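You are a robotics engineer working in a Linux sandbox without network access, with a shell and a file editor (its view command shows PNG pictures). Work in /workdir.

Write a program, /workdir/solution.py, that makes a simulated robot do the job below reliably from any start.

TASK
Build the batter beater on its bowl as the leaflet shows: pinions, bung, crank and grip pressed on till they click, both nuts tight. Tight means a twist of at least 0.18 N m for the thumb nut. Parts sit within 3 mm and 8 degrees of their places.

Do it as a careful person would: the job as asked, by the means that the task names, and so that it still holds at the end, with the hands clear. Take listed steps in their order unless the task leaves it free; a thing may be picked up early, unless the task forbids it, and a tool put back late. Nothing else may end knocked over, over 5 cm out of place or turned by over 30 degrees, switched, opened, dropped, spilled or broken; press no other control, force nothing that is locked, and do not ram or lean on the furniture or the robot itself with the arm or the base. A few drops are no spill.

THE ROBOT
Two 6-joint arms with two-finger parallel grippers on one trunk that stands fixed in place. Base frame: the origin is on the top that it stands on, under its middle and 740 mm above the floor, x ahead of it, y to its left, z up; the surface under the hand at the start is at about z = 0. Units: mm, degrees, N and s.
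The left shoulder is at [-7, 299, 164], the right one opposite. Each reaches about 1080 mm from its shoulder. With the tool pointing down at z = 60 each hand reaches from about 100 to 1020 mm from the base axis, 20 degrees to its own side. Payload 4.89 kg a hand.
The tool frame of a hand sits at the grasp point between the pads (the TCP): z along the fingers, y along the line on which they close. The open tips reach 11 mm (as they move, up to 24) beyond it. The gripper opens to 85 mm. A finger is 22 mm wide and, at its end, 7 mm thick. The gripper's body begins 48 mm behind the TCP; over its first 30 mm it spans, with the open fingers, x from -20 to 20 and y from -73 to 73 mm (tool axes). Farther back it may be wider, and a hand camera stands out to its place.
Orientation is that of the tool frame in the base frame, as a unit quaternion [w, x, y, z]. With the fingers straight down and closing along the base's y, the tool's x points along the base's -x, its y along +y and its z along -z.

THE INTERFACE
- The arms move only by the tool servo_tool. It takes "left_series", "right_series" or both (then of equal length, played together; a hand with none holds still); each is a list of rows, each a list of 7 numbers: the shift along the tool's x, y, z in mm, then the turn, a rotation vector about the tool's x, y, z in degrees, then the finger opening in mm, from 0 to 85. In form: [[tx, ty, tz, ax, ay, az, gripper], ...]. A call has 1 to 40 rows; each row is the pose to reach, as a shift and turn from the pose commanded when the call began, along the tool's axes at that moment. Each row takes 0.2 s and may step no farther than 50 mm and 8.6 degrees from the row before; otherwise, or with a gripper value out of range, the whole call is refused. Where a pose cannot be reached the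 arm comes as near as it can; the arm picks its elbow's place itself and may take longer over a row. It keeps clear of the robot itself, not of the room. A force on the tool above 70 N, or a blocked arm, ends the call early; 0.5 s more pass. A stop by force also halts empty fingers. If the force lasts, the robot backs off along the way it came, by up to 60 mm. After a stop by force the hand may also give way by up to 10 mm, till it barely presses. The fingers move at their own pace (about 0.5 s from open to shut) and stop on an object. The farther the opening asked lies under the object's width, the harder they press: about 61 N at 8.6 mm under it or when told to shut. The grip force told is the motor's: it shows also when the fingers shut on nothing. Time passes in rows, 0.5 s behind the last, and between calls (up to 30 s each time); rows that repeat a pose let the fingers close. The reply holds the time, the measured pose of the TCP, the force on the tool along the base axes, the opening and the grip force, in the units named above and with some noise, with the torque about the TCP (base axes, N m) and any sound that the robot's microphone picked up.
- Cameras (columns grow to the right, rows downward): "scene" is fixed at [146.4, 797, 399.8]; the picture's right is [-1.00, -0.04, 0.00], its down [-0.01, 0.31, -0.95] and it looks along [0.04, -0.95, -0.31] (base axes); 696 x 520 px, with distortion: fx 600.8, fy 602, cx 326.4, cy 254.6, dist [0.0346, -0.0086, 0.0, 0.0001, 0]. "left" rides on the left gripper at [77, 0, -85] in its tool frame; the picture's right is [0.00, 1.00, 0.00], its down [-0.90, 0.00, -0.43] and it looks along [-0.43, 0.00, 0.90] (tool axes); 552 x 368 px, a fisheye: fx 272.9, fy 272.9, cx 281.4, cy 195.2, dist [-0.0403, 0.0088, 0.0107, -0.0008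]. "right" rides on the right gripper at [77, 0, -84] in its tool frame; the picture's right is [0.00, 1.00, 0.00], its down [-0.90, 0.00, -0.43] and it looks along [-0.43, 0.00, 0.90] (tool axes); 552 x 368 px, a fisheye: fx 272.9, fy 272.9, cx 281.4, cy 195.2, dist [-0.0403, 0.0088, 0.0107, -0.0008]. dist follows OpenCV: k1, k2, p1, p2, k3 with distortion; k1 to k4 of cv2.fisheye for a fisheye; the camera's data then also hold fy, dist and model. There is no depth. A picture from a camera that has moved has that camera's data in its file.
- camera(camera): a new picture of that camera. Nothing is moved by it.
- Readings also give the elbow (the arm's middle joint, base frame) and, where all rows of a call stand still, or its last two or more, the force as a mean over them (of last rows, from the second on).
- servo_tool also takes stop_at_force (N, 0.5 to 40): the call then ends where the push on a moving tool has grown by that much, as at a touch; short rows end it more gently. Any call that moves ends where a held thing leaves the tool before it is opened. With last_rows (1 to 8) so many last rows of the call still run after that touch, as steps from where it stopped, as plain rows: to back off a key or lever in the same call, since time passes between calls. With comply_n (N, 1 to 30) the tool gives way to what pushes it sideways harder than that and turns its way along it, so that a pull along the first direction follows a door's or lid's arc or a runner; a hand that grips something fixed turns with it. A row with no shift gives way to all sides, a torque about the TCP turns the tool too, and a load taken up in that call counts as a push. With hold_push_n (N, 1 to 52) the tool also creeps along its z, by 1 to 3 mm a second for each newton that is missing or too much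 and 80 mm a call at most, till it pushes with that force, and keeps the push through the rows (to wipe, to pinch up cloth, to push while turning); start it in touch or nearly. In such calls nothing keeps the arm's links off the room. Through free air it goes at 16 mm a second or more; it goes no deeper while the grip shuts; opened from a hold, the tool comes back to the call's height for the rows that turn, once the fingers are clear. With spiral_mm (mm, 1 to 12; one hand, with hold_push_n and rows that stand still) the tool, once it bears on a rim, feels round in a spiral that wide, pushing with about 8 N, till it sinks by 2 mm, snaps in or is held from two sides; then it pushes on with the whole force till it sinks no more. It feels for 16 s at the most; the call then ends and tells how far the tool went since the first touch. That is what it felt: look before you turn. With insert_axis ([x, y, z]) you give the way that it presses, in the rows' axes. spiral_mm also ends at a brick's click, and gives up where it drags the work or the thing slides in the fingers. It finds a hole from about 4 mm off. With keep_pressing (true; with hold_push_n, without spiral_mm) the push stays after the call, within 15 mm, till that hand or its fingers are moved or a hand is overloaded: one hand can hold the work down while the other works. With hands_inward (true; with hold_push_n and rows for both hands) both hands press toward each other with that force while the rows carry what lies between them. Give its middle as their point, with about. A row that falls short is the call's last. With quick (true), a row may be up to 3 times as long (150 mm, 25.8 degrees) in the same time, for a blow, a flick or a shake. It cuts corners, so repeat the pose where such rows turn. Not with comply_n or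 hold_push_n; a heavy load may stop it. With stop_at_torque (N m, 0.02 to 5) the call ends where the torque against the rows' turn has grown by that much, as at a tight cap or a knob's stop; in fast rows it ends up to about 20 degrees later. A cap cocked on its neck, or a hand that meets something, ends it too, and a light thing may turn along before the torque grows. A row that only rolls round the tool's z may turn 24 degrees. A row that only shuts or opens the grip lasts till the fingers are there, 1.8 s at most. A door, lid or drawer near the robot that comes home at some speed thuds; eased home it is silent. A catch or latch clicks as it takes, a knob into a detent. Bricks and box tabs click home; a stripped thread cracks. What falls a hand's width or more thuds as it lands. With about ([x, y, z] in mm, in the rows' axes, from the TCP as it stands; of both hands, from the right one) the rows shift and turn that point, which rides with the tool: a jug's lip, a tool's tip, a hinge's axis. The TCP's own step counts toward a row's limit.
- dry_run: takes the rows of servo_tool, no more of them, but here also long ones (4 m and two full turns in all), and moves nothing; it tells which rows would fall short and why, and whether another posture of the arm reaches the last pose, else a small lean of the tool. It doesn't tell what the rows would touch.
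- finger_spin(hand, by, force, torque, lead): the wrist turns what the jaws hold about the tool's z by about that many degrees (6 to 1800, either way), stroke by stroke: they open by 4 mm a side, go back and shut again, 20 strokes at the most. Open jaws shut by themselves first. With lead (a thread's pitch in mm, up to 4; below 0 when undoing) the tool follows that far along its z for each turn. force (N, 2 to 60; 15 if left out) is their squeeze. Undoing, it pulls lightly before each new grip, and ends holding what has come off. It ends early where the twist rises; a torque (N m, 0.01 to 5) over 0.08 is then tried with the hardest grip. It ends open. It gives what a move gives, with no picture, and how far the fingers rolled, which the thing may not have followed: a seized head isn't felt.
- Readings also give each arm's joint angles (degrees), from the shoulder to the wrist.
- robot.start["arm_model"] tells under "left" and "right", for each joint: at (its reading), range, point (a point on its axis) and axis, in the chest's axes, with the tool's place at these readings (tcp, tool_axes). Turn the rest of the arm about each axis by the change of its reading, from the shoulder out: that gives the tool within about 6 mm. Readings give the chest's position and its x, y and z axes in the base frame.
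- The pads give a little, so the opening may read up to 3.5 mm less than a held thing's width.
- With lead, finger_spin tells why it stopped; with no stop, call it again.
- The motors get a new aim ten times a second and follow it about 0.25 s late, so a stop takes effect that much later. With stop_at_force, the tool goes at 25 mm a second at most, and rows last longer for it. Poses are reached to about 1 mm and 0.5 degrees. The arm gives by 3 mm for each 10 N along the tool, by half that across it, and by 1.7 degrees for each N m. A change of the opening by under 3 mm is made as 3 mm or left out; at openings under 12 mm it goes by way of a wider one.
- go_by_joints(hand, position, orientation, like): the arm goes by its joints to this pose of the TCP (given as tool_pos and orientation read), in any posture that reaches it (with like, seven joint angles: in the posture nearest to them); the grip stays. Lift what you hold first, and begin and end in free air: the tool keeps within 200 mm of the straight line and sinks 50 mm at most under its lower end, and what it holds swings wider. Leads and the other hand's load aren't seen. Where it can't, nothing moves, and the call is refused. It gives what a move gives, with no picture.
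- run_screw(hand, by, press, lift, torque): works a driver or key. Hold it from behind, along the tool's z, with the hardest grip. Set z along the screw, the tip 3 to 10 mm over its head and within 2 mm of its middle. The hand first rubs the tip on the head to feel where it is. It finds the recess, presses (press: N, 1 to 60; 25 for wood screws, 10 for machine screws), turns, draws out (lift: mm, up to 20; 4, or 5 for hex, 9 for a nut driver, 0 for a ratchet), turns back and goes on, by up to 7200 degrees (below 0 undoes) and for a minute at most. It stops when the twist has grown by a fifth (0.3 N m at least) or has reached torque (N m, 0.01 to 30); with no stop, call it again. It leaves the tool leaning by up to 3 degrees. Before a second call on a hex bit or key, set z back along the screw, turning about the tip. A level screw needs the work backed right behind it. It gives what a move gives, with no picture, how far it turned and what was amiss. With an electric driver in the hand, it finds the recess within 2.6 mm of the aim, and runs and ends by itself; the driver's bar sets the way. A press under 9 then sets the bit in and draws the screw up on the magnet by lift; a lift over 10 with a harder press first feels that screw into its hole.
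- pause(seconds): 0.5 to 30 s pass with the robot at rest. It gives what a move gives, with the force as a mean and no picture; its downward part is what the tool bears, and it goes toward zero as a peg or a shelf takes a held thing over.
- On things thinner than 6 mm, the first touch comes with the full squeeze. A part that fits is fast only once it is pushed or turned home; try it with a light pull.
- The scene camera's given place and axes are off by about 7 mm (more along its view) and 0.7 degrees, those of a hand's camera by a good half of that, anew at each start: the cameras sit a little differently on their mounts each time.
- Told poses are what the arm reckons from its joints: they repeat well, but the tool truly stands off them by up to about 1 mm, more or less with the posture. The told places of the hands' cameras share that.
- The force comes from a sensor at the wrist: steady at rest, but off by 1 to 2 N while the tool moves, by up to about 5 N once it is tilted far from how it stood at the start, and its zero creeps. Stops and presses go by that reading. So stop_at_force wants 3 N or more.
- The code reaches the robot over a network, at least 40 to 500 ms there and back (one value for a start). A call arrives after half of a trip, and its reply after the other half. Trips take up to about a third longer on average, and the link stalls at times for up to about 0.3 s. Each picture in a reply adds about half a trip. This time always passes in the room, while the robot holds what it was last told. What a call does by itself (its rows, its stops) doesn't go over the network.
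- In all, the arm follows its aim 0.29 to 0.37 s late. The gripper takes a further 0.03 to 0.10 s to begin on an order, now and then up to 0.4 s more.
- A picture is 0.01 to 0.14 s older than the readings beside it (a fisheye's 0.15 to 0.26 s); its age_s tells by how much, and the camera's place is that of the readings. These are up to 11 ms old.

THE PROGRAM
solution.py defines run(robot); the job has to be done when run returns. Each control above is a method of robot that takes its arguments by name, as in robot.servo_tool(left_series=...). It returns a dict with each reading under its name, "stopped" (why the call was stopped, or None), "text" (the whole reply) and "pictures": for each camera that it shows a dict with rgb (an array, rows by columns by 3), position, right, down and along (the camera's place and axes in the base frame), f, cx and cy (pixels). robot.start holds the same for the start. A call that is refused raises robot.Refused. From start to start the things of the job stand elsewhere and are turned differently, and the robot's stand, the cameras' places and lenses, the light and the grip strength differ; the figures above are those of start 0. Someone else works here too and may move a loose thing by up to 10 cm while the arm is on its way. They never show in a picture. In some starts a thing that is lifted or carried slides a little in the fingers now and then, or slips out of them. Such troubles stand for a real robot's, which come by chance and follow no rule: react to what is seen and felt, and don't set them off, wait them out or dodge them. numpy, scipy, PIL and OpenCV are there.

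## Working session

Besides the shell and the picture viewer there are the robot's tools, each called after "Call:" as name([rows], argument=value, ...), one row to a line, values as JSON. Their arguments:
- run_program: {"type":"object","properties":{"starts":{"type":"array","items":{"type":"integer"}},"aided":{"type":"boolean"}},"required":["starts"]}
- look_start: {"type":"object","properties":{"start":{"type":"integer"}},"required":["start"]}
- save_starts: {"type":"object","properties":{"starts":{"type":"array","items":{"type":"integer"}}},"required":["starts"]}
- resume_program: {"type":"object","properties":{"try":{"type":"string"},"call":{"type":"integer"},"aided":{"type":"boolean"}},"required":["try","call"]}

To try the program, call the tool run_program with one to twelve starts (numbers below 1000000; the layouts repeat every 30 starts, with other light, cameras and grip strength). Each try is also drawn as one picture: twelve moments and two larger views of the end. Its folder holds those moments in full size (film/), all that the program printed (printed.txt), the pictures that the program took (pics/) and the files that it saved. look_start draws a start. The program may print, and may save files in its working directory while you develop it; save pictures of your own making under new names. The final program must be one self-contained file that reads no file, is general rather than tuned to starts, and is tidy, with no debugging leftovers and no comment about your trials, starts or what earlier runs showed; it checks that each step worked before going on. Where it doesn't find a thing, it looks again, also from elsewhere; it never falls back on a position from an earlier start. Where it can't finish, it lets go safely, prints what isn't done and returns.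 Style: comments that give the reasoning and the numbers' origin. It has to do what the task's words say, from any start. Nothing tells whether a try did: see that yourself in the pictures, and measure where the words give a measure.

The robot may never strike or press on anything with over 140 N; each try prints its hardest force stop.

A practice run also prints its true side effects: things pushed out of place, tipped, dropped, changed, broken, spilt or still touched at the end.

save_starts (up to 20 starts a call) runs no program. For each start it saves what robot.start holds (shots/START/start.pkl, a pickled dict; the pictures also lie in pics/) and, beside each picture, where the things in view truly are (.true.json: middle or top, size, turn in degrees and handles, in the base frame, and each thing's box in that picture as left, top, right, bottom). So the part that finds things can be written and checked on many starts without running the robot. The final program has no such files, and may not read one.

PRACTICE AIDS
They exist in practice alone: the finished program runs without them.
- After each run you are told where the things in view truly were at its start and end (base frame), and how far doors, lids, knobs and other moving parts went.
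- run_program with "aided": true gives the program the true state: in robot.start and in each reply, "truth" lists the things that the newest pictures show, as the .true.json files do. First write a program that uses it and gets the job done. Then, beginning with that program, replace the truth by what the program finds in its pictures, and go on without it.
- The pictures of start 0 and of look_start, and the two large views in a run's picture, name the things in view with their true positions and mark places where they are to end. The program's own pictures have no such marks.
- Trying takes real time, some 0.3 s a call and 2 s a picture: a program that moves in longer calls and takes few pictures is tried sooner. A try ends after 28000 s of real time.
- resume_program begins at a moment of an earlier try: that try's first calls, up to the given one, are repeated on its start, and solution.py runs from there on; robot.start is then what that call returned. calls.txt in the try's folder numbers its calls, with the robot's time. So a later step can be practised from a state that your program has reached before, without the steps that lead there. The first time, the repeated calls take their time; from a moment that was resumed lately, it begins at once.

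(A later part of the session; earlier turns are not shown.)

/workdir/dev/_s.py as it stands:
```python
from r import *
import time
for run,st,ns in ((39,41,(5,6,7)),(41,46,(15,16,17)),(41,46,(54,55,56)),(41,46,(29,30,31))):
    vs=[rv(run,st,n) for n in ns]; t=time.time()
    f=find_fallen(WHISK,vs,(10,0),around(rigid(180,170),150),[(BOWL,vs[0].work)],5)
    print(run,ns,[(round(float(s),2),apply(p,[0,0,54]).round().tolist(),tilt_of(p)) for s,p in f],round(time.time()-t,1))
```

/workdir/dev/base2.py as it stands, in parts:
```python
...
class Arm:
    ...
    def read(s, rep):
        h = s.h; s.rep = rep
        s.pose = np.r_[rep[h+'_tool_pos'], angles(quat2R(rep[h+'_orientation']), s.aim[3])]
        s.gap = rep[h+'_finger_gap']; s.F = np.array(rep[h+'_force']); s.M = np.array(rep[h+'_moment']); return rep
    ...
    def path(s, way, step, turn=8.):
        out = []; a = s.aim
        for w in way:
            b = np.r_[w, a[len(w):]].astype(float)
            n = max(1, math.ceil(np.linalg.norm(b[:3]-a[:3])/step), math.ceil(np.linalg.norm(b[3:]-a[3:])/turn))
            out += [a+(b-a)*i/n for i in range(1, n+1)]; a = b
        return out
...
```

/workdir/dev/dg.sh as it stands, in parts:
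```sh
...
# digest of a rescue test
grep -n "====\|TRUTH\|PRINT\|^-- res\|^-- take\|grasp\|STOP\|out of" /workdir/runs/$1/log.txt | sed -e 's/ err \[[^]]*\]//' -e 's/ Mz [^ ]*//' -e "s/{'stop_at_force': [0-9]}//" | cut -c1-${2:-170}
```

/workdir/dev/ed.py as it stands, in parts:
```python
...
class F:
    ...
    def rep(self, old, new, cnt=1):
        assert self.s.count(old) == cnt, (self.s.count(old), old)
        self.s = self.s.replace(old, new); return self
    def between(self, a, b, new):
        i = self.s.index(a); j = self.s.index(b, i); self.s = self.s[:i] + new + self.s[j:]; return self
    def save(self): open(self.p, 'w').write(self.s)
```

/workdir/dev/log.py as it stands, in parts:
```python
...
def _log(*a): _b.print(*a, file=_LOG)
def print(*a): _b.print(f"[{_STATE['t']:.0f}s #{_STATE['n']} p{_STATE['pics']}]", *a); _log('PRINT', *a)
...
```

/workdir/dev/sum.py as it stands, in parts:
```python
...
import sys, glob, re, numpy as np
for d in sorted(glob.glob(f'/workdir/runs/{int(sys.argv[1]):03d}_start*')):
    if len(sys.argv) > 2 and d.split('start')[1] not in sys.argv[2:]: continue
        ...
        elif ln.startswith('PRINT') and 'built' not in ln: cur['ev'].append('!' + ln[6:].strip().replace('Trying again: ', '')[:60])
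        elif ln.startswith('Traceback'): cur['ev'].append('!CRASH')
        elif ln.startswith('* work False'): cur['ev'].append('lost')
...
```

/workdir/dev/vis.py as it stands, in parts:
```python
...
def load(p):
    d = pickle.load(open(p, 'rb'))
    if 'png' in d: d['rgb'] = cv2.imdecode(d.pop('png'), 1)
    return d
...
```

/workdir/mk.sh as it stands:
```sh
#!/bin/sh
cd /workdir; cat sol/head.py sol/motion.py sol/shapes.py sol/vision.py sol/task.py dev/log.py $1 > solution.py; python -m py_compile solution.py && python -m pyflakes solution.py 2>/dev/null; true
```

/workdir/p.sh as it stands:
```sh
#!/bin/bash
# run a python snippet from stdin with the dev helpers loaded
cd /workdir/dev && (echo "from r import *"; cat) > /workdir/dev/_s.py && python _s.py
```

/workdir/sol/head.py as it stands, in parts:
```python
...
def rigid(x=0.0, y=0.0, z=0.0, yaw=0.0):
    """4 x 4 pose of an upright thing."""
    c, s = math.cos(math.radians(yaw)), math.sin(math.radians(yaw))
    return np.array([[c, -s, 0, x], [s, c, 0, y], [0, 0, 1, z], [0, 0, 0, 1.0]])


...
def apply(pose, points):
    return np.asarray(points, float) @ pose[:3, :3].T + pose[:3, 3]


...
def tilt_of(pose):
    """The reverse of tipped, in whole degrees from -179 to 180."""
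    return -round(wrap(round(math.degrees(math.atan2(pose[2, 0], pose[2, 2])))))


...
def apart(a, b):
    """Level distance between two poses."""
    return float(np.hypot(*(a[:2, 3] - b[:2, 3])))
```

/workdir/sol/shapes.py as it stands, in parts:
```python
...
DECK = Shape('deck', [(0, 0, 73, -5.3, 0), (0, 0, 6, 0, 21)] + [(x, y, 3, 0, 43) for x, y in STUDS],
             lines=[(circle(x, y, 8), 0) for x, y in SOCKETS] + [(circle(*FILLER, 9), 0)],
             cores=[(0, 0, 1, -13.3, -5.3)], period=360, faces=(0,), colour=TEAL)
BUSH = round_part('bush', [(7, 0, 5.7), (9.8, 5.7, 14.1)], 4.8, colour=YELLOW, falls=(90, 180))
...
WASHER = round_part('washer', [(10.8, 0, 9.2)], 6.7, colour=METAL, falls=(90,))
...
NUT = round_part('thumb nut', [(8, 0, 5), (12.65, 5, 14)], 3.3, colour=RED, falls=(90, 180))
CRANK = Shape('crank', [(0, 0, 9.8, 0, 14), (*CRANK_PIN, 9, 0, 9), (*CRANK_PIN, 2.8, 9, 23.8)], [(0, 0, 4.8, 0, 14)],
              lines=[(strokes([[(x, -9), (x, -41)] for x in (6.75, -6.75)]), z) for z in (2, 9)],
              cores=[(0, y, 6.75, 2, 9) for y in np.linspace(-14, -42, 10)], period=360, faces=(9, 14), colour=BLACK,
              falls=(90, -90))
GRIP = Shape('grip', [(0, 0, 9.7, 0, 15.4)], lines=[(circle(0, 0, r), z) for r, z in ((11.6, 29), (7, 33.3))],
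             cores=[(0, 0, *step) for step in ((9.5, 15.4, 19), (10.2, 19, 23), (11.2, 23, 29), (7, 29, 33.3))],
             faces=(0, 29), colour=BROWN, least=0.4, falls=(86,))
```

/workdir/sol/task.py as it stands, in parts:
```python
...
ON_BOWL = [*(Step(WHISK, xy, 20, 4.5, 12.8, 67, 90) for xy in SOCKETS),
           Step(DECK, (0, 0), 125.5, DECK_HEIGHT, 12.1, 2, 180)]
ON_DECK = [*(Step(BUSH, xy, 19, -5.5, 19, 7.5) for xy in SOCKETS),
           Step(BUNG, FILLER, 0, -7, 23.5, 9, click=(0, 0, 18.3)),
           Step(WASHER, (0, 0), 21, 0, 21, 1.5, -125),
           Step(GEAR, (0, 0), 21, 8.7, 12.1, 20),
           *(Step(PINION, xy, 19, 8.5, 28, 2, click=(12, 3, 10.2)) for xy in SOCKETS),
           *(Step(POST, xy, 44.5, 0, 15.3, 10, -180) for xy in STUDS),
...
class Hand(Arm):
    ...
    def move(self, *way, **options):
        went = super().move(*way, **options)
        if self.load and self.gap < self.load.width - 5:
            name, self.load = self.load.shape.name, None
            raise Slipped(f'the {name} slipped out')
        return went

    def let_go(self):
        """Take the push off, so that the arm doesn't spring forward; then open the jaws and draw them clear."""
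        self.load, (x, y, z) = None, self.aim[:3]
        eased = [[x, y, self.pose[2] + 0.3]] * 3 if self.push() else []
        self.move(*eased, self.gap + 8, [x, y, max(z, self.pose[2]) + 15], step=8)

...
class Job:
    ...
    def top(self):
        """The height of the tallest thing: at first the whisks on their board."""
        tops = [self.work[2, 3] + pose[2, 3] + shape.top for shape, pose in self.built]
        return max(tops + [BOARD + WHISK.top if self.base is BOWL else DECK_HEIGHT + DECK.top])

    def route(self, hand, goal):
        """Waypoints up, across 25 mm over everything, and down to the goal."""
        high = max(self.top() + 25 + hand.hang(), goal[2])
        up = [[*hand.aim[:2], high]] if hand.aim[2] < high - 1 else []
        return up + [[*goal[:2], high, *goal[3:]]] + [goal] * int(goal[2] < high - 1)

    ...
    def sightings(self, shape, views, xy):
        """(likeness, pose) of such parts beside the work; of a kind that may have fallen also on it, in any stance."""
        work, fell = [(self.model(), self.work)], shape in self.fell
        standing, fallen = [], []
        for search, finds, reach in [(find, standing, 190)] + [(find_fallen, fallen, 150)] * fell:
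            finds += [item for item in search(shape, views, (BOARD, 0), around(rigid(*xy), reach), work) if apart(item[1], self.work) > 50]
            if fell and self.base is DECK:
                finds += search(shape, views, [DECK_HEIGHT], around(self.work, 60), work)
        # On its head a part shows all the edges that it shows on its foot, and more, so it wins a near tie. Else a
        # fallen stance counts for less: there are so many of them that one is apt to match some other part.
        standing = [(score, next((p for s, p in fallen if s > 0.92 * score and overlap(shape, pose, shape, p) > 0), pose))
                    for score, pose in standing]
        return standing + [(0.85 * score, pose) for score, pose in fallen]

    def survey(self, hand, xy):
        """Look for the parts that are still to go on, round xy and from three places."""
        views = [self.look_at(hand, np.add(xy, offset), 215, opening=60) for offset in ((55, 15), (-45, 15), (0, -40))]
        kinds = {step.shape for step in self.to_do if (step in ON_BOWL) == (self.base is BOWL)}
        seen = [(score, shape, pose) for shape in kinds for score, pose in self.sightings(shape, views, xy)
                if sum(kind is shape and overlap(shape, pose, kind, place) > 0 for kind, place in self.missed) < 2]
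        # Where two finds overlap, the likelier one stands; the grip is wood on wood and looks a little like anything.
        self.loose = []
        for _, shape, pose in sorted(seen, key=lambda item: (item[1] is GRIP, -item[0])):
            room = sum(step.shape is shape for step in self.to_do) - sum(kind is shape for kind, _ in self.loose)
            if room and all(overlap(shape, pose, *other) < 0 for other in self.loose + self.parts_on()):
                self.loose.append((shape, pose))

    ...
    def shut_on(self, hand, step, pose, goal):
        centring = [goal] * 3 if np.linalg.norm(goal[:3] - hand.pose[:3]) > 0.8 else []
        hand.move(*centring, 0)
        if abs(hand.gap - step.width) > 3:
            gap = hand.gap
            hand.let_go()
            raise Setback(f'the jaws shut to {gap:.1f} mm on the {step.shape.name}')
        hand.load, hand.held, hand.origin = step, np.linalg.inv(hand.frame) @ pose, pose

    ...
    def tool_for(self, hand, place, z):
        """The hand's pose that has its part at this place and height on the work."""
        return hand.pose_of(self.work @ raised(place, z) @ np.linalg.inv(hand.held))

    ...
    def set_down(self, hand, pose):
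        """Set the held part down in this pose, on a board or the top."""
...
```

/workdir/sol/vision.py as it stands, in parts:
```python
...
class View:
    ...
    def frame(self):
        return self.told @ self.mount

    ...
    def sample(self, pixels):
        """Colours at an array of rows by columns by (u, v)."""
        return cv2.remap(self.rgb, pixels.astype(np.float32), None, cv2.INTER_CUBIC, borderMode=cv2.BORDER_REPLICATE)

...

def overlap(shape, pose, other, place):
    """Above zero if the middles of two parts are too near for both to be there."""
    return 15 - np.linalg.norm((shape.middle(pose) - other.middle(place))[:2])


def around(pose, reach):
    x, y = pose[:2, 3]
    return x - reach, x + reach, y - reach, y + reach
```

```bash
cd /workdir && grep -n "slipped out" runs/0{20,26,28,29,31,40,41,42}_*/log.txt | cut -c1-120; grep -n DROPPED runs/043*/log.txt runs/042*/log.txt | cut -c1-220; cat dev/tr.py; cat dev/r.py
```

```text
runs/026_start9/log.txt:877:PRINT Trying again: the crank slipped out.
runs/031_start35/log.txt:444:PRINT Trying again: the post slipped out.
runs/031_start36/log.txt:404:PRINT Trying again: the drive gear slipped out.
runs/031_start36/log.txt:819:PRINT Trying again: the crank slipped out.
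runs/041_start44/log.txt:176:PRINT Trying again: the bush slipped out.
runs/041_start44/log.txt:551:PRINT Trying again: the bridge slipped out.
runs/041_start46/log.txt:57:PRINT Trying again: the whisk slipped out.
runs/041_start46/log.txt:267:PRINT Trying again: the whisk slipped out.
runs/042_start59/log.txt:140:PRINT Trying again: the deck slipped out.
runs/043_start56/log.txt:48:DROPPED whisk [189. 122. 234.] [([192.0, 245.0, 64.0], -90.0, 0), ([192.0, 151.0, 64.0], -88.0, 5)]
runs/043_start56/log.txt:147:DROPPED deck [ 52. 201. 182.] [([47.0, 206.0, 39.0], -90.0, 0)]
runs/043_start56/log.txt:279:DROPPED bush [  36. -145.  193.] [([-74.0, -456.0, 10.0], -178.0, 90), ([179.0, 19.0, 95.0], -81.0, 0)]
runs/043_start57/log.txt:174:DROPPED bush [ 87. -99. 194.] [([5.0, -164.0, 17.0], -90.0, 0), ([71.0, 18.0, 7.0], -89.0, 0)]
runs/042_start56/log.txt:112:DROPPED deck [118. 178. 182.] [([92.0, 175.0, 39.0], -88.0, 0)]
runs/042_start57/log.txt:216:DROPPED bush [  35. -143.  193.] [([24.0, -149.0, 17.0], -80.0, 0), ([168.0, 31.0, 95.0], -88.0, 0)]
runs/042_start58/log.txt:174:DROPPED bush [   4. -230.  193.] [([5.0, -164.0, 17.0], -90.0, 0), ([5.0, -228.0, 17.0], -90.0, 0)]
runs/042_start59/log.txt:163:DROPPED deck [ 53. 185. 146.] [([53.0, 185.0, 39.0], -91.0, 0)]
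runs/042_start60/log.txt:86:DROPPED whisk [186. 173. 234.] [([152.0, 143.0, 26.0], 27.0, 105), ([166.0, 25.0, 59.0], -88.0, 3)]
runs/042_start61/log.txt:47:DROPPED whisk [190. 266. 234.] [([190.0, 285.0, 68.0], -89.0, 23), ([193.0, 175.0, 64.0], -88.0, 0)]
runs/042_start62/log.txt:56:DROPPED whisk [191. 223. 234.] [([193.0, 254.0, 64.0], -94.0, 3), ([192.0, 166.0, 64.0], -92.0, 0)]
import sys,glob,pickle
run,s,a,b=map(int,sys.argv[1:5]); names=sys.argv[5:]
for n in range(a,b+1):
    p=pickle.load(open(f'/workdir/runs/{run:03d}_start{s}/p{n:03d}.pkl','rb'))
    print(n,p['call'],p['hand'][0],[(x['name'].split()[-1],[round(c) for c in x['centre']],round(x['yaw']),x['tilt']) for x in p['truth'] if any(k in x['name'] for k in names)])
"""views of a logged run"""
from t import *
import t as _t
exec(open('/workdir/sol/task.py').read(), _t._m.__dict__)
globals().update({k: v for k, v in _t._m.__dict__.items() if not k.startswith('__')})
SH = {s.name: s for s in (BOWL, WHISK, DECK, BUSH, BUNG, WASHER, GEAR, PINION, POST, BRIDGE, NUT, CRANK, GRIP)}
def rv(run, start, n):
    d = pic(run, start, n); v = view(d, d['mount']); v.d = d
    v.load = (SH[d['load']], v.tool @ d['held']) if d['load'] else None
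    v.built = [(SH[k], p) for k, p in d['built']]; v.work = d['work']
    v.model = joined(DECK, v.built) if d['base'] == 'deck' else BOWL
    return v
def tip(v, half=45, size=380, items=(), label=None, gamma=0.8, dz=24):
    return overlay(v, list(items), centre=v.project(apply(v.tool, [0, 0, dz])), half=half, size=size, label=label, gamma=gamma)
def mk(v):
    j=Job.__new__(Job); j.base=DECK if v.d['base']=='deck' else BOWL; j.work=v.work; j.built=v.built
    h=Hand.__new__(Hand); h.frame=v.tool; h.pose=tool_pose(v.tool,-135); h.load=None
    if v.load:
        h.load=next(s for s in ON_BOWL+ON_DECK if s.shape is v.load[0]); h.held=v.d['held']
    return j,hgrep: runs/020_*/log.txt: No such file or directory
```

View /workdir/runs/043_start57/film.png

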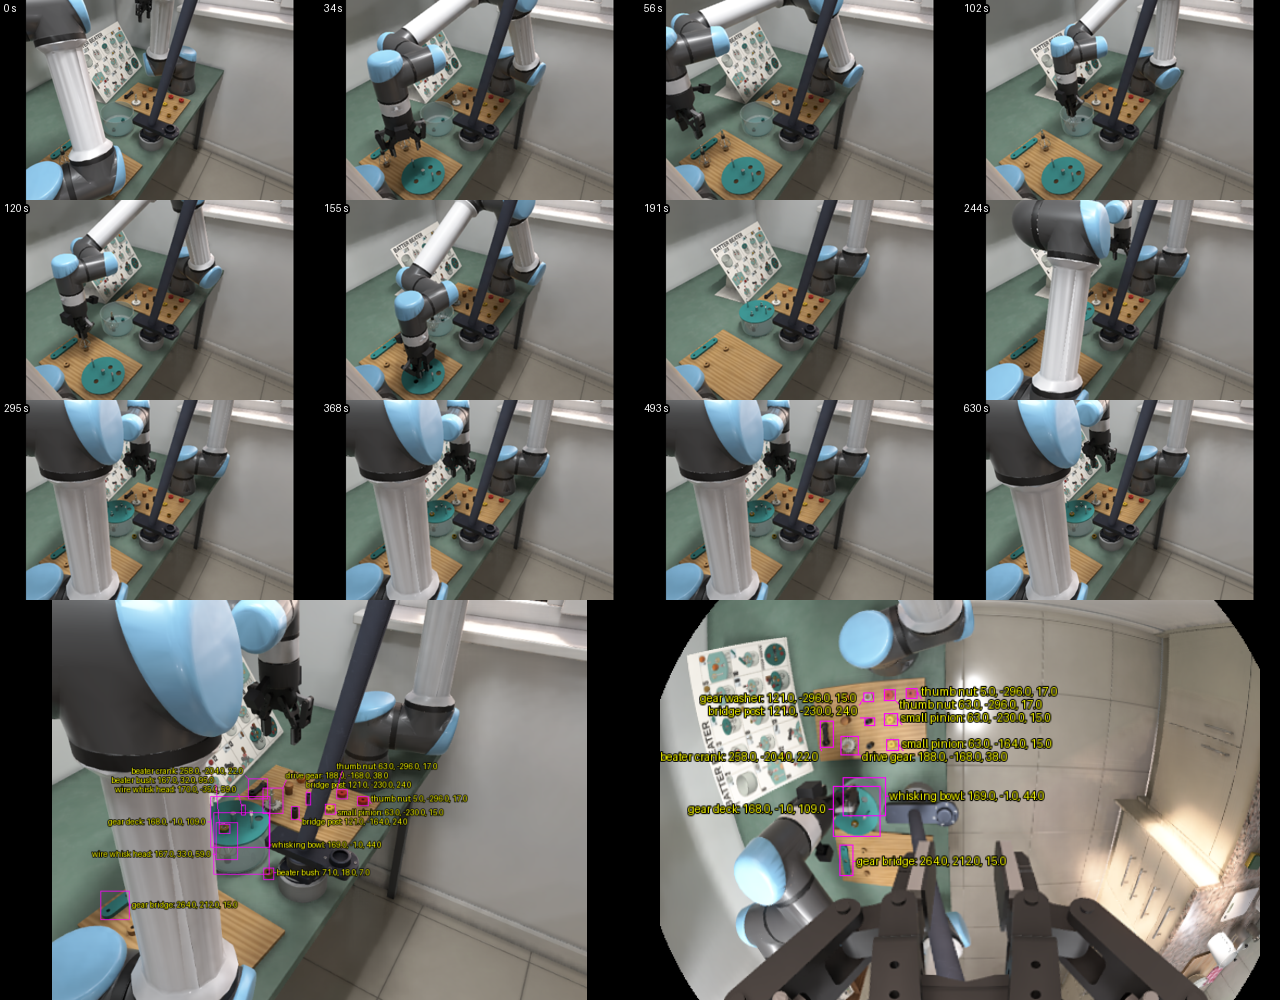

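```bash
cd /workdir && python - <<'E'
import glob,re,pickle,os
for f in sorted(glob.glob('runs/*/log.txt')):
    L=open(f).read().split('\n'); d=os.path.dirname(f)
    for i,l in enumerate(L):
        if 'slipped out' in l and l.startswith('PRINT') and not any('DROPPED' in x for x in L[max(i-4,0):i]):
            name=l.split('the ')[-1].split(' slipped')[0].split()[-1]
            prev=[x for x in L[max(0,i-14):i] if x.startswith(('  l ','  r '))][-1][:75]
            nxt=[x for x in L[i:i+12] if x.startswith('  pic')]
            pp=[x for x in L[:i] if x.startswith('  pic')][-1]
            out=[]
            for x in [pp]+nxt[:3]:
                p=pickle.load(open(d+'/'+x.split()[1]+'.pkl','rb'))
                o=[([round(c) for c in t['centre']],t['tilt']) for t in p['truth'] if name in t['name'] and 'bowl' not in t['name'] and (name!='gear' or 'drive' in t['name']) and (name!='bridge' or 'post' not in t['name']) and (name!='crank' or 'grip' not in t['name'])]
                if o not in out: out.append(o)
            print(d,name,prev,out)
E
sed -n 1,3p runs/041_start44/calls.txt | cut -c1-300; grep -n "left the\|leaves\|slip" runs/041_start44/calls.txt | cut -c1-400
```

```text
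runs/021_start16 bridge   l 744s #458 [167.6, -21.7, 165.0, -165.1, 0.2, 0.1] err [0.1, -0.5, 21.5, [[([168, -21, 166], 0)], [([168, -20, 125], 0)]]
runs/026_start9 crank   l 990s #649 [252.1, -173.3, 208.0, -90.5, -0.3, 0.3] err [90.5, -163.1, - [[([258, -204, 22], 0)], [([251, -128, 22], 0)]]
runs/031_start35 post   l 543s #273 [122.7, -222.2, 215.9, -93.4, -0.1, -0.1] err [-11.2, -227.7, [[([225, -7, 107], 0), ([121, -230, 24], 0)], [([225, -7, 107], 0), ([123, -231, 24], 0)]]
runs/031_start36 gear   l 452s #264 [189.2, -168.5, 195.9, -89.8, -0.2, 0.0] err [17.9, -162.7, - [[([188, -168, 38], 0)], [([194, -174, 38], 0)]]
runs/031_start36 crank   l 1036s #549 [225.6, -112.8, 209.5, -90.6, 0.5, 0.0] err [51.3, -105.6, 0 [[([258, -204, 22], 0)], [([305, -117, 10], 90)]]
runs/041_start44 bush   l 268s #122 [23.7, -201.6, 194.2, -90.5, 0.0, -0.3] err [-143.9, -213.7,  [[([5, -164, 17], 0), ([5, -230, 17], 0)], [([5, -164, 17], 0), ([4, -231, 17], 0)]]
runs/041_start44 bridge   l 667s #351 [239.8, 150.1, 209.4, -110.8, 0.1, 0.1] err [75.2, 173.4, 0.4 [[([262, 200, 15], 0)], [([241, 180, 15], 0)]]
runs/041_start46 whisk   r 81s #42 [176.3, 142.2, 233.9, 96.3, 0.3, -0.0] err [18.3, 127.8, -0.0,  [[([192, 245, 64], 0), ([192, 155, 64], 0)], [([157, 176, 26], 105), ([191, 151, 64], 5)]]
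runs/041_start46 whisk   r 523s #173 [202.8, 228.7, 201.9, -59.1, -75.2, 1.2] err [0.7, -0.1, -0.0 [[([192, 247, 115], 2), ([156, 10, 59], 3)], [([238, 179, 28], 107), ([154, 13, 59], 3)]]
runs/042_start59 deck   r 175s #85 [52.5, 184.8, 75.4, 179.0, 0.1, -0.3] err [-0.3, 0.2, -44.5] F [[([52, 184, 39], 0)], [([52, 185, 39], 0)]]
1 1.3 s servo_tool
2 2.4 s servo_tool
3 8.3 s servo_tool
```

```bash
cd /workdir && sed -n '279,520p' runs/043_start56/log.txt | grep "survey\|PRINT\|^-- \|grasp" | cut -c1-620 | head -24; python dev/tr.py 43 56 63 66 bung nut bush | cut -c1-250
```

```text
PRINT Trying again: the bush slipped out.
* survey post [121.0, -229.7, 10.0] 0 t0 | thumb nut [62.9, -295.9, 10.0] 0 t0 | post [120.9, -163.6, 10.0] 0 t0 | bung [184.8, -297.4, 10.0] 0 t0 | washer [120.8, -295.8, 10.0] 0 t0 | drive gear [188.2, -167.6, 10.0] -0 t0 | pinion [62.9, -163.6, 10.0] -1 t0 | pinion [62.8, -229.4, 10.0] 0 t0 | grip [185.4, -238.0, 10.0] 0 t0
* survey post [120.8, -163.3, 10.0] 0 t0 | thumb nut [62.9, -295.6, 10.0] 0 t0 | post [121.0, -229.6, 10.0] 0 t0 | bung [184.9, -297.3, 10.0] 0 t0 | washer [121.0, -295.5, 10.0] 0 t0 | crank [258.6, -179.3, 10.0] -0 t0 | drive gear [187.9, -167.3, 10.0] -0 t0 | pinion [63.2, -163.5, 10.0] 1 t0 | pinion [63.2, -229.4, 10.0] -0 t0 | grip [185.0, -237.5, 10.0] 0 t0
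* survey post [120.7, -163.9, 10.0] 0 t0 | crank [257.9, -179.8, 10.0] -0 t0 | washer [258.0, -181.9, 10.0] 0 t0 | drive gear [187.8, -167.5, 10.0] -0 t0 | pinion [63.2, -163.1, 10.0] -1 t0
* survey post [120.6, -163.6, 10.0] 0 t0 | post [120.6, -229.8, 10.0] 0 t0 | thumb nut [62.9, -295.7, 10.0] 0 t0 | bung [184.9, -297.2, 10.0] 0 t0 | crank [258.2, -179.6, 10.0] -0 t0 | washer [120.7, -295.8, 10.0] 0 t0 | drive gear [187.7, -167.4, 10.0] 0 t0 | bush [258.4, -179.2, 24.1] 180 t180 | pinion [63.1, -163.5, 10.0] -2 t0 | pinion [63.3, -229.1, 10.0] -2 t0 | grip [184.8, -237.8, 10.0] 0 t0
-- rescue
* grasp [90. 35.] at [ 258. -194.   37.]
* grasp [-120.  -40.] at [395. 152.  31.]
-- set_down
* survey bridge [261.7, 200.4, 10.0] 90 t0 | crank [410.5, 176.2, 0.0] 158 t0 | washer [410.6, 177.2, 0.0] 0 t0
* survey thumb nut [62.8, -295.6, 10.0] 0 t0 | post [120.8, -163.4, 10.0] 0 t0 | post [120.8, -229.6, 10.0] 0 t0 | washer [120.9, -295.6, 10.0] 0 t0 | bung [184.8, -297.3, 10.0] 0 t0 | drive gear [188.0, -167.4, 10.0] -0 t0 | pinion [63.0, -163.5, 10.0] 0 t0 | pinion [63.0, -229.5, 10.0] -1 t0 | bush [183.3, -236.7, 24.1] 180 t180
-- rescue
* grasp [-180.   35.] at [ 198. -237.   37.]
* grasp [-120.  -40.] at [395. 152.  31.]
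PRINT Trying again: the jaws shut to 23.6 mm on the bush.
* survey bridge [261.6, 200.3, 10.0] 90 t0 | crank [410.1, 176.3, 0.0] 158 t0 | washer [410.4, 177.2, 0.0] 0 t0
* survey post [120.7, -163.4, 10.0] 0 t0 | thumb nut [62.7, -295.6, 10.0] 0 t0 | post [120.8, -229.6, 10.0] 0 t0 | washer [120.8, -295.5, 10.0] 0 t0 | bung [184.8, -297.3, 10.0] 0 t0 | pinion [62.9, -163.5, 10.0] -0 t0 | drive gear [187.9, -167.3, 10.0] -0 t0 | pinion [62.9, -229.4, 10.0] -0 t0 | bush [184.4, -236.7, 24.1] 180 t180
-- rescue
* grasp [-180.   35.] at [ 199. -237.   37.]
* grasp [-120.  -40.] at [395. 152.  31.]
PRINT Trying again: the jaws shut to 23.6 mm on the bush.
* survey bridge [261.7, 200.4, 10.0] 90 t0 | crank [410.2, 176.3, 0.0] 158 t0 | washer [410.7, 177.2, 0.0] 0 t0
* survey post [120.8, -163.3, 10.0] 0 t0 | thumb nut [62.9, -295.5, 10.0] 0 t0 | post [120.9, -229.5, 10.0] 0 t0 | washer [121.0, -295.5, 10.0] 0 t0 | bung [184.9, -297.2, 10.0] 0 t0 | drive gear [187.9, -167.3, 10.0] -0 t0 | pinion [63.1, -163.4, 10.0] 0 t0 | pinion [63.1, -229.3, 10.0] -0 t0 | bush [184.2, -236.7, 24.1] 180 t180
-- rescue
63 192 l [('bush', [-74, -456, 10], -178, 90), ('bush', [179, 19, 95], -81, 0), ('nut', [-14, -376, 12], -140, 90), ('nut', [63, -296, 17], -90, 0)]
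64 194 l [('bush', [-74, -456, 10], -178, 90), ('bush', [179, 19, 95], -81, 0), ('nut', [-14, -376, 12], -140, 90), ('nut', [63, -296, 17], -90, 0)]
65 196 l [('bush', [-74, -456, 10], -178, 90), ('bush', [179, 19, 95], -81, 0), ('nut', [-14, -376, 12], -140, 90), ('nut', [63, -296, 17], -90, 0)]
66 198 l [('bush', [-74, -456, 10], -178, 90), ('bush', [179, 19, 95], -81, 0), ('nut', [-14, -376, 12], -140, 90), ('nut', [63, -296, 17], -90, 0)]
```

```bash
cd /workdir && cat dev/ed.py && ./p.sh <<'E'
import time
for ns in ([72,73,74],[80,81,82]):
    views=[rv(43,56,n) for n in ns]
    j,h=mk(views[0]); j.fell={BUSH:0}
    print([np.round(v.tool[:3,3]) for v in views])
    xy=np.mean([v.frame[:2,3] for v in views],0)
    for s in (BUSH,GRIP,CRANK,WASHER,NUT):
        t=time.time(); r=j.sightings(s,views,xy)
        print(s.name, round(time.time()-t,1), [(round(float(a),2),np.round(p[:3,3]).tolist(),tilt_of(p)) for a,p in r])
E
```

```text
"""tiny edit helper: f = F('sol/task.py'); f.rep(old, new); f.between(a, b, new); f.save()"""
class F:
    def __init__(self, p): self.p = '/workdir/' + p; self.s = open(self.p).read()
    def rep(self, old, new, cnt=1):
        assert self.s.count(old) == cnt, (self.s.count(old), old)
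        self.s = self.s.replace(old, new); return self
    def between(self, a, b, new):
        i = self.s.index(a); j = self.s.index(b, i); self.s = self.s[:i] + new + self.s[j:]; return self
    def save(self): open(self.p, 'w').write(self.s)
[array([ 289., -164.,  216.]), array([ 189., -164.,  215.]), array([ 234., -219.,  215.])]
bush 10.0 [(0.53, [258.0, -179.0, 24.0], 180), (0.39, [121.0, -230.0, 14.0], 180), (0.36, [117.0, -165.0, 24.0], 180)]
grip 1.4 [(0.68, [185.0, -238.0, 10.0], 0), (0.5, [185.0, -296.0, 0.0], 0)]
crank 6.8 [(0.72, [258.0, -180.0, 10.0], 0)]
washer 1.1 [(0.69, [121.0, -296.0, 10.0], 0), (0.62, [259.0, -180.0, 10.0], 0)]
thumb nut 0.9 [(0.79, [63.0, -296.0, 10.0], 0)]
[array([ 224., -250.,  215.]), array([ 125., -250.,  216.]), array([ 170., -305.,  215.])]
bush 12.1 [(0.56, [121.0, -298.0, 14.0], 180), (0.32, [58.0, -162.0, 14.0], 180), (0.31, [62.0, -230.0, 24.0], 180), (0.3, [123.0, -166.0, 14.0], 180), (0.29, [183.0, -237.0, 24.0], 180)]
grip 1.7 [(0.7, [185.0, -238.0, 10.0], 0), (0.49, [184.0, -296.0, 0.0], 0)]
crank 5.6 []
washer 1.1 [(0.81, [121.0, -296.0, 10.0], 0)]
thumb nut 1.1 [(0.83, [63.0, -296.0, 10.0], 0)]
```

```bash
cd /workdir/dev && python - <<'E'
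from ed import F
f=F('sol/task.py')
f.rep("""        # Where two finds overlap, the likelier one stands; the grip is wood on wood and looks a little like anything.
        self.loose = []
        for _, shape, pose in sorted(seen, key=lambda item: (item[1] is GRIP, -item[0])):""",
"""        # Where two finds overlap, the likelier one stands. Last come the kinds that look a little like anything:
        # the grip, which is wood on wood, and then the many stances of a fallen part.
        self.loose = []
        for _, shape, pose in sorted(seen, key=lambda item: (tilt_of(item[2]) != 0, item[1] is GRIP, -item[0])):""")
f.rep("""        # On its head a part shows all the edges that it shows on its foot, and more, so it wins a near tie. Else a
        # fallen stance counts for less: there are so many of them that one is apt to match some other part.
""","""        # On its head a part shows all the edges that it shows on its foot, and more, so it wins a near tie.
""")
f.rep("return standing + [(0.85 * score, pose) for score, pose in fallen]","return standing + fallen")
f.rep("""            gap = hand.gap
            hand.let_go()
""","""            gap = hand.gap
            hand.let_go()
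            self.missed.append((step.shape, pose))
""")
f.save()
f=F('sol/vision.py')
f.between("def overlap(","def around(",'''def overlap(shape, pose, other, place):
    """Above zero if two parts are too near for both to be there. Side by side, their drums' axes are 14 mm apart."""
    own, others = (apply(p, np.c_[s.solids[:, :2], s.solids[:, 3:].mean(1)])[:, :2] for s, p in ((shape, pose), (other, place)))
    return 12 - np.linalg.norm(own[:, None] - others, axis=2).min()


''')
f.save()
E
cat > drop.py <<'E'

# ---- development only: lets parts fall on the way, as a slip would
import random as _random
_STEPS = ON_BOWL + ON_DECK
class _Recovered(Exception): pass
def print(*a): _log('PRINT', *a)
def _truth(hand, name):
    t = hand.robot.camera(camera='scene')['truth']; t = t['things'] if isinstance(t, dict) else t
    key = {'drive gear': 'drive gear', 'bridge': 'gear bridge', 'crank': 'beater crank', 'whisk': 'whisk head'}.get(name, name)
    return [([round(c) for c in x['centre']], round(x['yaw']), x['tilt']) for x in t if key in x['name']]
def _sabotage(name):
    f = getattr(Job, name)
    def g(self, hand, step, *a):
        if self.index in self.drops:
            self.drops.remove(self.index); self.pending = True
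            over = self.top() + 25 - step.shape.bottom - self.work[2, 3]
            goal = self.tool_for(hand, rigid(*step.place), over) + [0, 170 * (step.shape is DECK), 0, 0, 0, 0]
            poses = hand.path(self.route(hand, goal), 40, 8)
            lift = sum(np.hypot(*(p[:2] - hand.aim[:2])) < 1 for p in poses)
            k = max(0, lift + self.rng.choice([-2, -1, 0, 0, 1, 1, 2]))
            rows = [*poses[:k], *[[*p[:6], step.width + 14] for p in poses[k:k + 3]]]
            try:
                hand.move(*rows, 0, step=50, turn=8.5)
            finally:
                _log('DROPPED', step.shape.name, k - lift, np.round(hand.origin[:2, 3]), _truth(hand, step.shape.name))
        if self.pending:
            self.pending = False; _log('RECOVERED', step.shape.name)
        if self.dump: raise _Recovered
        return f(self, hand, step, *a)
    setattr(Job, name, g)
_sabotage('approach'); _sabotage('approach_with_deck')
_do = Job.do
def _do2(self, hand, steps):
    if not hasattr(self, 'rng'):
        self.rng = _random.Random(int(hand.robot.start['pictures']['scene']['rgb'].sum()) + SEED)
        self.drops = PICK(self.rng); self.dump = self.pending = False; self.lost = set()
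    for step in steps:
        self.index = next(i for i, s in enumerate(_STEPS) if s is step)
        if self.dump and (self.index not in self.drops or step.shape in self.lost): continue
        try: _do(self, hand, [step])
        except _Recovered:
            try: self.set_down(hand, hand.origin)
            except Setback: pass
        except Trouble as e:
            _log('LOST', step.shape.name, e, _truth(hand, step.shape.name)); self.dump = True; self.lost.add(step.shape); self.pending = False
            self.barred, self.missed, self.loose = [], [], []; self.fell.pop(step.shape, None)
            if steps is ON_BOWL or len(self.lost) > 2: raise
Job.do = _do2
SEED = 0
def PICK(rng): return set(rng.sample(range(3, 17), 9))
E
cat > dd.py <<'E'
"""digest of drop tests: python dd.py RUN"""
import sys, glob, re
for d in sorted(glob.glob(f'/workdir/runs/{int(sys.argv[1]):03d}_start*')):
    print(d.split('/')[-1]); cur=None
    for n, ln in enumerate(open(d + '/log.txt')):
        ln=ln.strip()
        if ln.startswith('DROPPED'): cur=[f'  L{n} '+ln[8:]]
        elif ln.startswith(('RECOVERED','LOST')):
            if ln[0]=='L' or len(cur)>1 or len(sys.argv)>2: print(*(cur or [f'  L{n}']), 'OK' if ln[0]=='R' else ln)
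            else: print('   ', cur[0].split()[1], 'ok')
            cur=None
        elif ln.startswith('PRINT') and not (cur and len(cur)==1 and 'slipped' in ln):
            t='!'+ln[6:].replace('Trying again: ','').replace('the ','')[:38]
            cur.append(t) if cur else print(f'  L{n}',t)
        elif ln.startswith('-- rescue'): cur.append('R') if cur else print(f'  L{n} R')
        elif 'leant' in ln or 'Traceback' in ln: print(f'  L{n}', ln[-150:])
E
cd .. && ./mk.sh dev/drop.py
```

```text
(no output)
```

Call:
run_program(starts=[58,59], aided=true)

```text
start 58: the program ran to its end; ended at 2354 s after 1833 calls; force stops 0; side effects: none; picture: runs/044_start58/film.png
truly, at the start (base frame, mm): whisking bowl middle [161.0, -17.0, 44.0], turned -78.0 degrees; wire whisk head middle [192.0, 245.0, 64.0], turned -90.0 degrees; wire whisk head middle [192.0, 155.0, 64.0], turned -90.0 degrees; gear deck middle [52.0, 200.0, 39.0], turned -90.0 degrees; beater bush middle [5.0, -164.0, 17.0], turned -90.0 degrees; bridge post middle [121.0, -164.0, 24.0], turned -90.0 degrees; beater bush middle [5.0, -230.0, 17.0], turned -90.0 degrees; bridge post middle [121.0, -230.0, 24.0], turned -90.0 degrees; gear washer middle [121.0, -296.0, 15.0], turned -90.0 degrees; drive gear middle [188.0, -168.0, 38.0], turned -90.0 degrees; gear bridge middle [262.0, 200.0, 15.0], turned 0.0 degrees; thumb nut middle [5.0, -296.0, 17.0], turned -90.0 degrees; small pinion middle [63.0, -230.0, 15.0], turned -90.0 degrees; thumb nut middle [63.0, -296.0, 17.0], turned -90.0 degrees; beater crank middle [258.0, -204.0, 22.0], turned -90.0 degrees; crank grip middle [185.0, -238.0, 27.0], turned -90.0 degrees
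truly, at the end (base frame, mm): whisking bowl middle [160.0, -17.0, 44.0], turned -79.0 degrees; wire whisk head middle [153.0, 16.0, 59.0], turned -79.0 degrees; wire whisk head middle [167.0, -50.0, 59.0], turned -73.0 degrees; gear deck middle [160.0, -18.0, 109.0], turned -78.0 degrees; beater bush middle [153.0, 15.0, 95.0], turned -79.0 degrees; bridge post middle [120.0, -160.0, 24.0], turned -90.0 degrees; beater bush middle [-18.0, -226.0, 17.0], turned 21.0 degrees; bridge post middle [122.0, -224.0, 24.0], turned -86.0 degrees; gear washer middle [120.0, -291.0, 15.0], turned -90.0 degrees; drive gear middle [188.0, -166.0, 38.0], turned -90.0 degrees; gear bridge middle [271.0, 203.0, 15.0], turned -15.0 degrees; small pinion middle [63.0, -160.0, 15.0], turned -90.0 degrees; thumb nut middle [5.0, -293.0, 17.0], turned -90.0 degrees; small pinion middle [63.0, -226.0, 15.0], turned -90.0 degrees; thumb nut middle [63.0, -292.0, 17.0], turned -90.0 degrees; beater crank middle [263.0, -187.0, 22.0], turned -121.0 degrees

start 59: the program ran to its end; ended at 2563 s after 726 calls; force stops 0; side effects: none; picture: runs/044_start59/film.png
truly, at the start (base frame, mm): whisking bowl middle [151.0, -30.0, 44.0], turned -95.0 degrees; wire whisk head middle [193.0, 227.0, 64.0], turned -91.0 degrees; wire whisk head middle [192.0, 137.0, 64.0], turned -91.0 degrees; gear deck middle [52.0, 184.0, 39.0], turned -91.0 degrees; beater bush middle [5.0, -164.0, 17.0], turned -90.0 degrees; bridge post middle [121.0, -164.0, 24.0], turned -90.0 degrees; beater bush middle [5.0, -230.0, 17.0], turned -90.0 degrees; bridge post middle [121.0, -230.0, 24.0], turned -90.0 degrees; gear washer middle [121.0, -296.0, 15.0], turned -90.0 degrees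; drive gear middle [188.0, -168.0, 38.0], turned -90.0 degrees; gear bridge middle [262.0, 182.0, 15.0], turned -1.0 degrees; small pinion middle [63.0, -164.0, 15.0], turned -90.0 degrees; thumb nut middle [5.0, -296.0, 17.0], turned -90.0 degrees; small pinion middle [63.0, -230.0, 15.0], turned -90.0 degrees; thumb nut middle [63.0, -296.0, 17.0], turned -90.0 degrees; beater crank middle [258.0, -204.0, 22.0], turned -90.0 degrees
truly, at the end (base frame, mm): whisking bowl middle [167.0, -29.0, 44.0], turned -97.0 degrees; wire whisk head middle [171.0, 5.0, 59.0], turned -103.0 degrees; wire whisk head middle [163.0, -63.0, 59.0], turned -97.0 degrees; gear deck middle [167.0, -28.0, 109.0], turned -97.0 degrees; beater bush middle [391.0, 153.0, 10.0], turned 1.0 degrees; bridge post middle [122.0, -164.0, 24.0], turned -90.0 degrees; beater bush middle [171.0, 6.0, 95.0], turned -97.0 degrees; bridge post middle [136.0, -199.0, 24.0], turned -106.0 degrees; gear washer middle [121.0, -296.0, 15.0], turned -90.0 degrees; drive gear middle [181.0, -166.0, 38.0], turned -93.0 degrees; gear bridge middle [237.0, 175.0, 15.0], turned -4.0 degrees; small pinion middle [89.0, -129.0, 15.0], turned -93.0 degrees; thumb nut middle [6.0, -294.0, 17.0], turned -90.0 degrees; small pinion middle [63.0, -230.0, 15.0], turned -90.0 degrees; thumb nut middle [64.0, -297.0, 17.0], turned -90.0 degrees; beater crank middle [293.0, -174.0, 19.0], turned -127.0 degrees
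```

```bash
cd /workdir && python dev/dd.py 44
```

```text
044_start58
  L172 !fingers met something on their way dow
    bush ok
  L243 R
  L255 !jaws shut to 0.0 mm on bush.
  L264 R
  L276 !jaws shut to 0.0 mm on bush.
  L285 R
  L297 !jaws shut to 0.0 mm on bush.
  L306 R
  L318 !jaws shut to 14.4 mm on bush.
  L327 R
  L339 !jaws shut to 0.0 mm on bush.
  L348 R
  L360 !jaws shut to 14.4 mm on bush.
  L369 R
  L381 !jaws shut to 0.0 mm on bush.
  L425 R
  L437 LOST bush the bush slipped out [([-20, -230, 17], 21, 180)]
  L456 bung 1 [ 181. -297.] [] R !hand found no way to bung. R !hand found no way to bung. R !hand found no way to bung. R !hand found no way to bung. R !hand found no way to bung. R !hand found no way to bung. R LOST bung the hand found no way to the bung []
    drive ok
    pinion ok
    post ok
    post ok
    crank ok
  L2007 grip 1 [ 183. -233.] [] !grip was no longer there. R R !fingers met something on their way dow R !fingers met something on their way dow R !grip was no longer there. R !fingers met something on their way dow R !fingers met something on their way dow R LOST grip the fingers met something on their way down []
  L2274 !Stopped: fingers met something on thei
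044_start59
    bush ok
  L233 R
  L245 !jaws shut to 14.4 mm on bush.
  L254 R
  L286 R
  L298 !jaws shut to 14.4 mm on bush.
  L307 R
  L315 !bush was no longer there.
  L359 R
  L371 !jaws shut to 0.0 mm on bush.
  L408 R
  L427 !fingers met something on their way dow
  L471 R
  L479 !bush was no longer there.
  L523 R
  L535 !jaws shut to 0.0 mm on bush.
  L558 R
  L570 LOST bush the jaws shut to 0.0 mm on the bush [([391, 153, 10], 1, 90), ([171, 6, 95], -97, 0)]
    bung ok
  L635 drive gear 1 [ 189. -169.] [([180, -165, 38], -93, 0)] !drive gear was not seen on its seat. OK
    pinion ok
  L737 pinion 0 [  89. -130.] [([89, -129, 15], -92, 0), ([63, -230, 15], -90, 0)] !pinion was not seen on its seat. OK
    post ok
    bridge ok
    thumb ok
    crank ok
  L992 !The batter beater is built.
```

```bash
cd /workdir && sed -n '160,290p' runs/044_start58/log.txt | grep -v "lined\|  pic\|dry\|\* held" | sed -e 's/ err \[[^]]*\]//' -e 's/ Mz [^ ]*//' | cut -c1-210 | sed -e 's/\(\* survey\).*\(bush [^|]*\).*/\1 \2/' | head -90
```

```text
  l 208s #106 [84.9, -249.7, 215.4, -90.2, -0.1, 0.1] F [0.1, -0.4, -0.4] gap 60.3 0.0 {'opening': 60}  
  l 210s #108 [129.9, -304.7, 214.5, -90.2, -0.1, 0.1] F [-0.2, 0.3, -0.4] gap 60.3 0.1 {'opening': 60}  
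* survey bush [4.1, -230.2, 10.0] 0 t0 
-- take
* grasp [-90.  -0.] at [   4. -230.   42.]
  l 230s #111 [3.7, -230.9, 111.8, -90.2, 0.2, -0.3] F [0.0, 0.1, -0.3] gap 35.1 0.1 {'opening': 35}  
  l 234s #113 [3.6, -231.3, 46.7, -89.7, 0.0, 0.2] F [-0.5, 0.2, 1.3] gap 35.1 0.0 {'stop_at_force': 5} {'stopped in row 1': 'force'} STOP
  l 236s #114 [3.5, -230.6, 91.4, -89.7, -0.0, 0.0] F [0.2, 0.1, -0.8] gap 35.1 0.1   
PRINT Trying again: the fingers met something on their way down.
==== bush (0, 34) t=236 #114
  l 239s #115 [185.0, -249.6, 214.8, -89.7, -0.0, 0.0] F [-0.8, 0.2, -0.6] gap 60.3 0.0 {'opening': 60}  
  l 240s #117 [85.1, -250.5, 215.1, -89.7, -0.0, 0.0] F [-0.1, -0.3, -0.3] gap 60.3 0.0 {'opening': 60}  
  l 242s #119 [130.1, -304.9, 215.0, -90.3, 0.2, 0.0] F [-0.9, 0.4, -0.7] gap 60.3 0.1 {'opening': 60}  
* survey bush [28.9, -212.7, 10
-- take
* grasp [-180.   -0.] at [  29. -213.   42.]
  l 266s #122 [28.6, -211.8, 111.9, -180.1, -0.0, 0.1] F [-0.2, 0.5, 0.1] gap 35.1 0.1 {'opening': 35}  
  l 270s #124 [28.4, -212.2, 41.7, -180.1, -0.0, 0.1] F [-0.7, 0.0, -0.2] gap 35.1 0.1 {'stop_at_force': 5}  
  l 272s #126 [29.2, -213.3, 42.8, -180.1, 0.1, 0.1] F [-0.8, -0.2, -0.1] gap 20.0 45.5   
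  l 273s #127 [28.9, -213.1, 67.9, -180.1, -0.0, 0.1] F [-0.3, 0.3, -1.3] gap 20.0 46.0   
  l 276s #128 [67.1, -142.4, 194.0, -148.7, 0.1, 0.1] F [-0.5, -0.1, -0.2] gap 0.0 36.8  {'heard': 'thud'} 
DROPPED bush 1 [  29. -213.] [([5, -164, 17], -90, 0), ([33, -233, 17], 65, 180)]
PRINT Trying again: the bush slipped out.
==== bush (0, 34) t=276 #129
  l 279s #130 [122.2, -177.4, 215.3, -89.8, -0.3, 0.0] F [-1.0, 0.1, -0.4] gap 59.9 0.2 {'opening': 60}  
  l 281s #132 [22.1, -177.1, 215.3, -89.9, -0.0, -0.2] F [0.5, 0.3, -0.3] gap 59.9 0.1 {'opening': 60}  
  l 282s #134 [67.3, -232.6, 214.6, -89.9, -0.0, -0.2] F [-0.1, 0.3, -0.3] gap 59.9 0.0 {'opening': 60}  
* survey bush [4.4, -164.2, 10.0] 0 t0 
-- take
* grasp [-90.  -5.] at [   4. -166.   41.]
  l 310s #143 [4.5, -165.8, 111.2, -89.9, -4.9, 0.1] F [0.5, 0.4, 0.1] gap 34.8 0.0 {'opening': 35}  
  l 314s #145 [4.8, -166.7, 41.6, -89.9, -4.9, 0.1] F [0.5, 0.4, -0.3] gap 34.8 0.2 {'stop_at_force': 5}  
  l 316s #147 [4.8, -166.7, 41.6, -89.9, -4.9, 0.1] F [0.8, 0.3, 0.0] gap 19.2 45.7   
  l 317s #148 [4.8, -166.5, 66.8, -89.9, -4.9, 0.1] F [0.6, 0.7, -1.3] gap 19.2 45.9   
RECOVERED bush
-- approach
  l 320s #149 [153.5, 12.9, 193.0, -78.6, -4.8, 0.1] F [-0.4, 0.3, -0.5] gap 19.2 45.9   
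* work True [159.34, -17.46, 93.79, 0.02, -0.06, 11.51] like 0.70 [([160.0, -17.0, 109.0], -78.0, 0)]
* peg [0.23 0.46] [0.7]
  l 324s #151 [152.9, 13.6, 149.0, -78.6, -4.8, 0.1] F [0.7, 0.4, 0.0] gap 19.2 45.8 {'stop_at_force': 5}  
* work True [159.64, -17.71, 93.79, -0.02, -0.03, 11.35] like 0.78 [([160.0, -17.0, 109.0], -78.0, 0)]
-- insert
  l 325s #153 [153.3, 14.1, 146.0, -78.6, -4.8, 0.1] F [-0.3, 0.1, 0.0] gap 19.2 46.3 {'stop_at_force': 5}  
  l 326s #154 [154.0, 13.3, 145.8, -78.6, -4.3, 0.3] F [0.6, -0.2, 0.2] gap 19.2 46.1   
  l 328s #155 [154.1, 13.3, 136.0, -78.6, -4.3, 0.3] F [0.3, -0.1, -0.3] gap 19.2 46.2 {'stop_at_force': 4}  
  l 329s #156 [154.1, 13.2, 135.8, -78.6, -4.8, 0.1] F [0.4, 0.0, -0.6] gap 19.2 46.1 {'stop_at_force': 5}  
  l 330s #157 [153.6, 12.8, 135.7, -78.7, -5.5, -0.8] F [0.2, 0.5, 0.2] gap 19.2 45.7   
  l 333s #158 [153.8, 12.4, 119.4, -78.7, -5.5, -0.8] F [0.7, 0.4, 0.3] gap 19.2 45.8 {'stop_at_force': 4} {'stopped in row 1': 'force'} STOP
* inserted bush height -4.3 seat -5.5
  l 334s #159 [153.5, 12.9, 134.7, -78.7, -5.4, -0.9] F [0.4, 0.2, -1.4] gap 27.4 0.0   
  l 336s #160 [158.4, -12.2, 195.2, -78.6, -0.2, -0.1] F [-0.5, 0.0, -0.1] gap 27.4 0.0   
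* work True [159.85, -17.94, 93.52, -0.0, -0.07, 11.3] like 0.75 [([160.0, -18.0, 109.0], -78.0, 0)]
* seat bush [-0.07, 33.76, -5.92, 0.0, 0.0, 0.0] like 0.74 [([153.0, 15.0, 95.0], -79.0, 0), ([33.0, -233.0, 17.0], 65.0, 180)]
==== bush (0, -34) t=336 #161
-- rescue
* grasp [-180.   35.] at [  47. -233.   37.]
* grasp [-120.  -40.] at [395. 152.  31.]
  l 340s #164 [48.0, -232.9, 106.6, -179.8, 34.8, -0.3] F [-2.8, -0.7, 0.8] gap 35.9 0.1 {'opening': np.float64(35.58)}  
  l 345s #166 [46.9, -233.4, 36.6, -179.8, 34.8, -0.3] F [-2.9, 0.0, 1.0] gap 35.9 0.0 {'stop_at_force': 5}  
  l 347s #168 [47.3, -233.6, 39.4, -180.1, 35.3, 0.0] F [-2.0, -0.5, 4.2] gap 0.0 36.0   
  l 349s #169 [46.6, -232.8, 52.9, -180.0, 35.2, 0.0] F [-3.2, -0.7, -0.1] gap 8.1 0.1   
  l 350s #170 [46.9, -233.0, 97.9, -180.0, 35.2, 0.0] F [-2.9, -1.2, 0.2] gap 8.1 0.1   
PRINT Trying again: the jaws shut to 0.0 mm on the bush.
==== bush (0, -34) t=350 #170
  l 354s #171 [122.1, -177.5, 215.1, -90.1, -0.1, 0.1] F [0.2, 0.4, -0.5] gap 60.3 0.0 {'opening': 60}  
  l 356s #173 [22.4, -176.8, 214.7, -90.1, -0.1, 0.1] F [0.4, 0.4, -0.2] gap 60.3 0.1 {'opening': 60}  
  l 358s #175 [66.9, -232.0, 214.8, -90.1, -0.2, 0.1] F [-0.9, 0.3, -0.6] gap 60.3 0.1 {'opening': 60}  
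* survey post [120.4, -230.0, 10.0] 0 t0 | post [120.3, -163.9, 10.0] 0 t0 | thumb nut [4.2, -296.4, 10.0] 0 t0 | thumb nut [62.4, -296.3, 10.0] 0 t0 | bung [184.5, -297.7, 10.0] 0 t0 | crank [257.9, -179.9, 10
-- rescue
* grasp [-180.   35.] at [  36. -234.   37.]
* grasp [-120.  -40.] at [395. 152.  31.]
  l 391s #179 [36.0, -234.1, 107.4, -180.1, 35.0, 0.0] F [-2.8, -0.6, 1.1] gap 35.1 0.0 {'opening': np.float64(35.58)}  
  l 395s #181 [37.0, -233.9, 37.2, -180.1, 35.0, 0.0] F [-2.7, -1.1, 1.0] gap 35.1 0.2 {'stop_at_force': 5}  
  l 397s #183 [36.9, -235.0, 40.1, -180.2, 35.2, 0.3] F [-0.9, -0.7, 6.8] gap 0.0 33.5   
  l 399s #184 [36.4, -234.2, 53.4, -180.0, 35.1, 0.1] F [-2.5, -1.1, -0.2] gap 8.1 0.1   
  l 400s #185 [36.4, -233.9, 98.4, -180.0, 35.0, 0.1] F [-2.6, -0.4, -0.3] gap 8.1 0.1   
PRINT Trying again: the jaws shut to 0.0 mm on the bush.
==== bush (0, -34) t=400 #185
  l 404s #186 [122.3, -177.0, 214.3, -90.2, -0.0, 0.0] F [-0.7, -0.3, -0.3] gap 59.6 0.1 {'opening': 60}  
  l 406s #188 [21.5, -177.1, 214.7, -90.2, -0.0, 0.0] F [0.7, -0.4, -0.4] gap 59.6 0.1 {'opening': 60}  
  l 408s #190 [67.6, -232.4, 214.7, -90.2, -0.0, 0.0] F [-0.5, 1.0, -0.7] gap 59.6 0.0 {'opening': 60}  
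* survey post [120.1, -230.2, 10.0] 0 t0 | post [120.1, -164.1, 10.0] 0 t0 | thumb nut [3.6, -296.5, 10.0] 0 t0 | thumb nut [61.9, -296.6, 10.0] 0 t0 | bung [184.1, -297.9, 10.0] 0 t0 | crank [257.6, -180.1, 10
-- rescue
* grasp [-180.   35.] at [  27. -238.   37.]
* grasp [-120.  -40.] at [395. 152.  31.]
```

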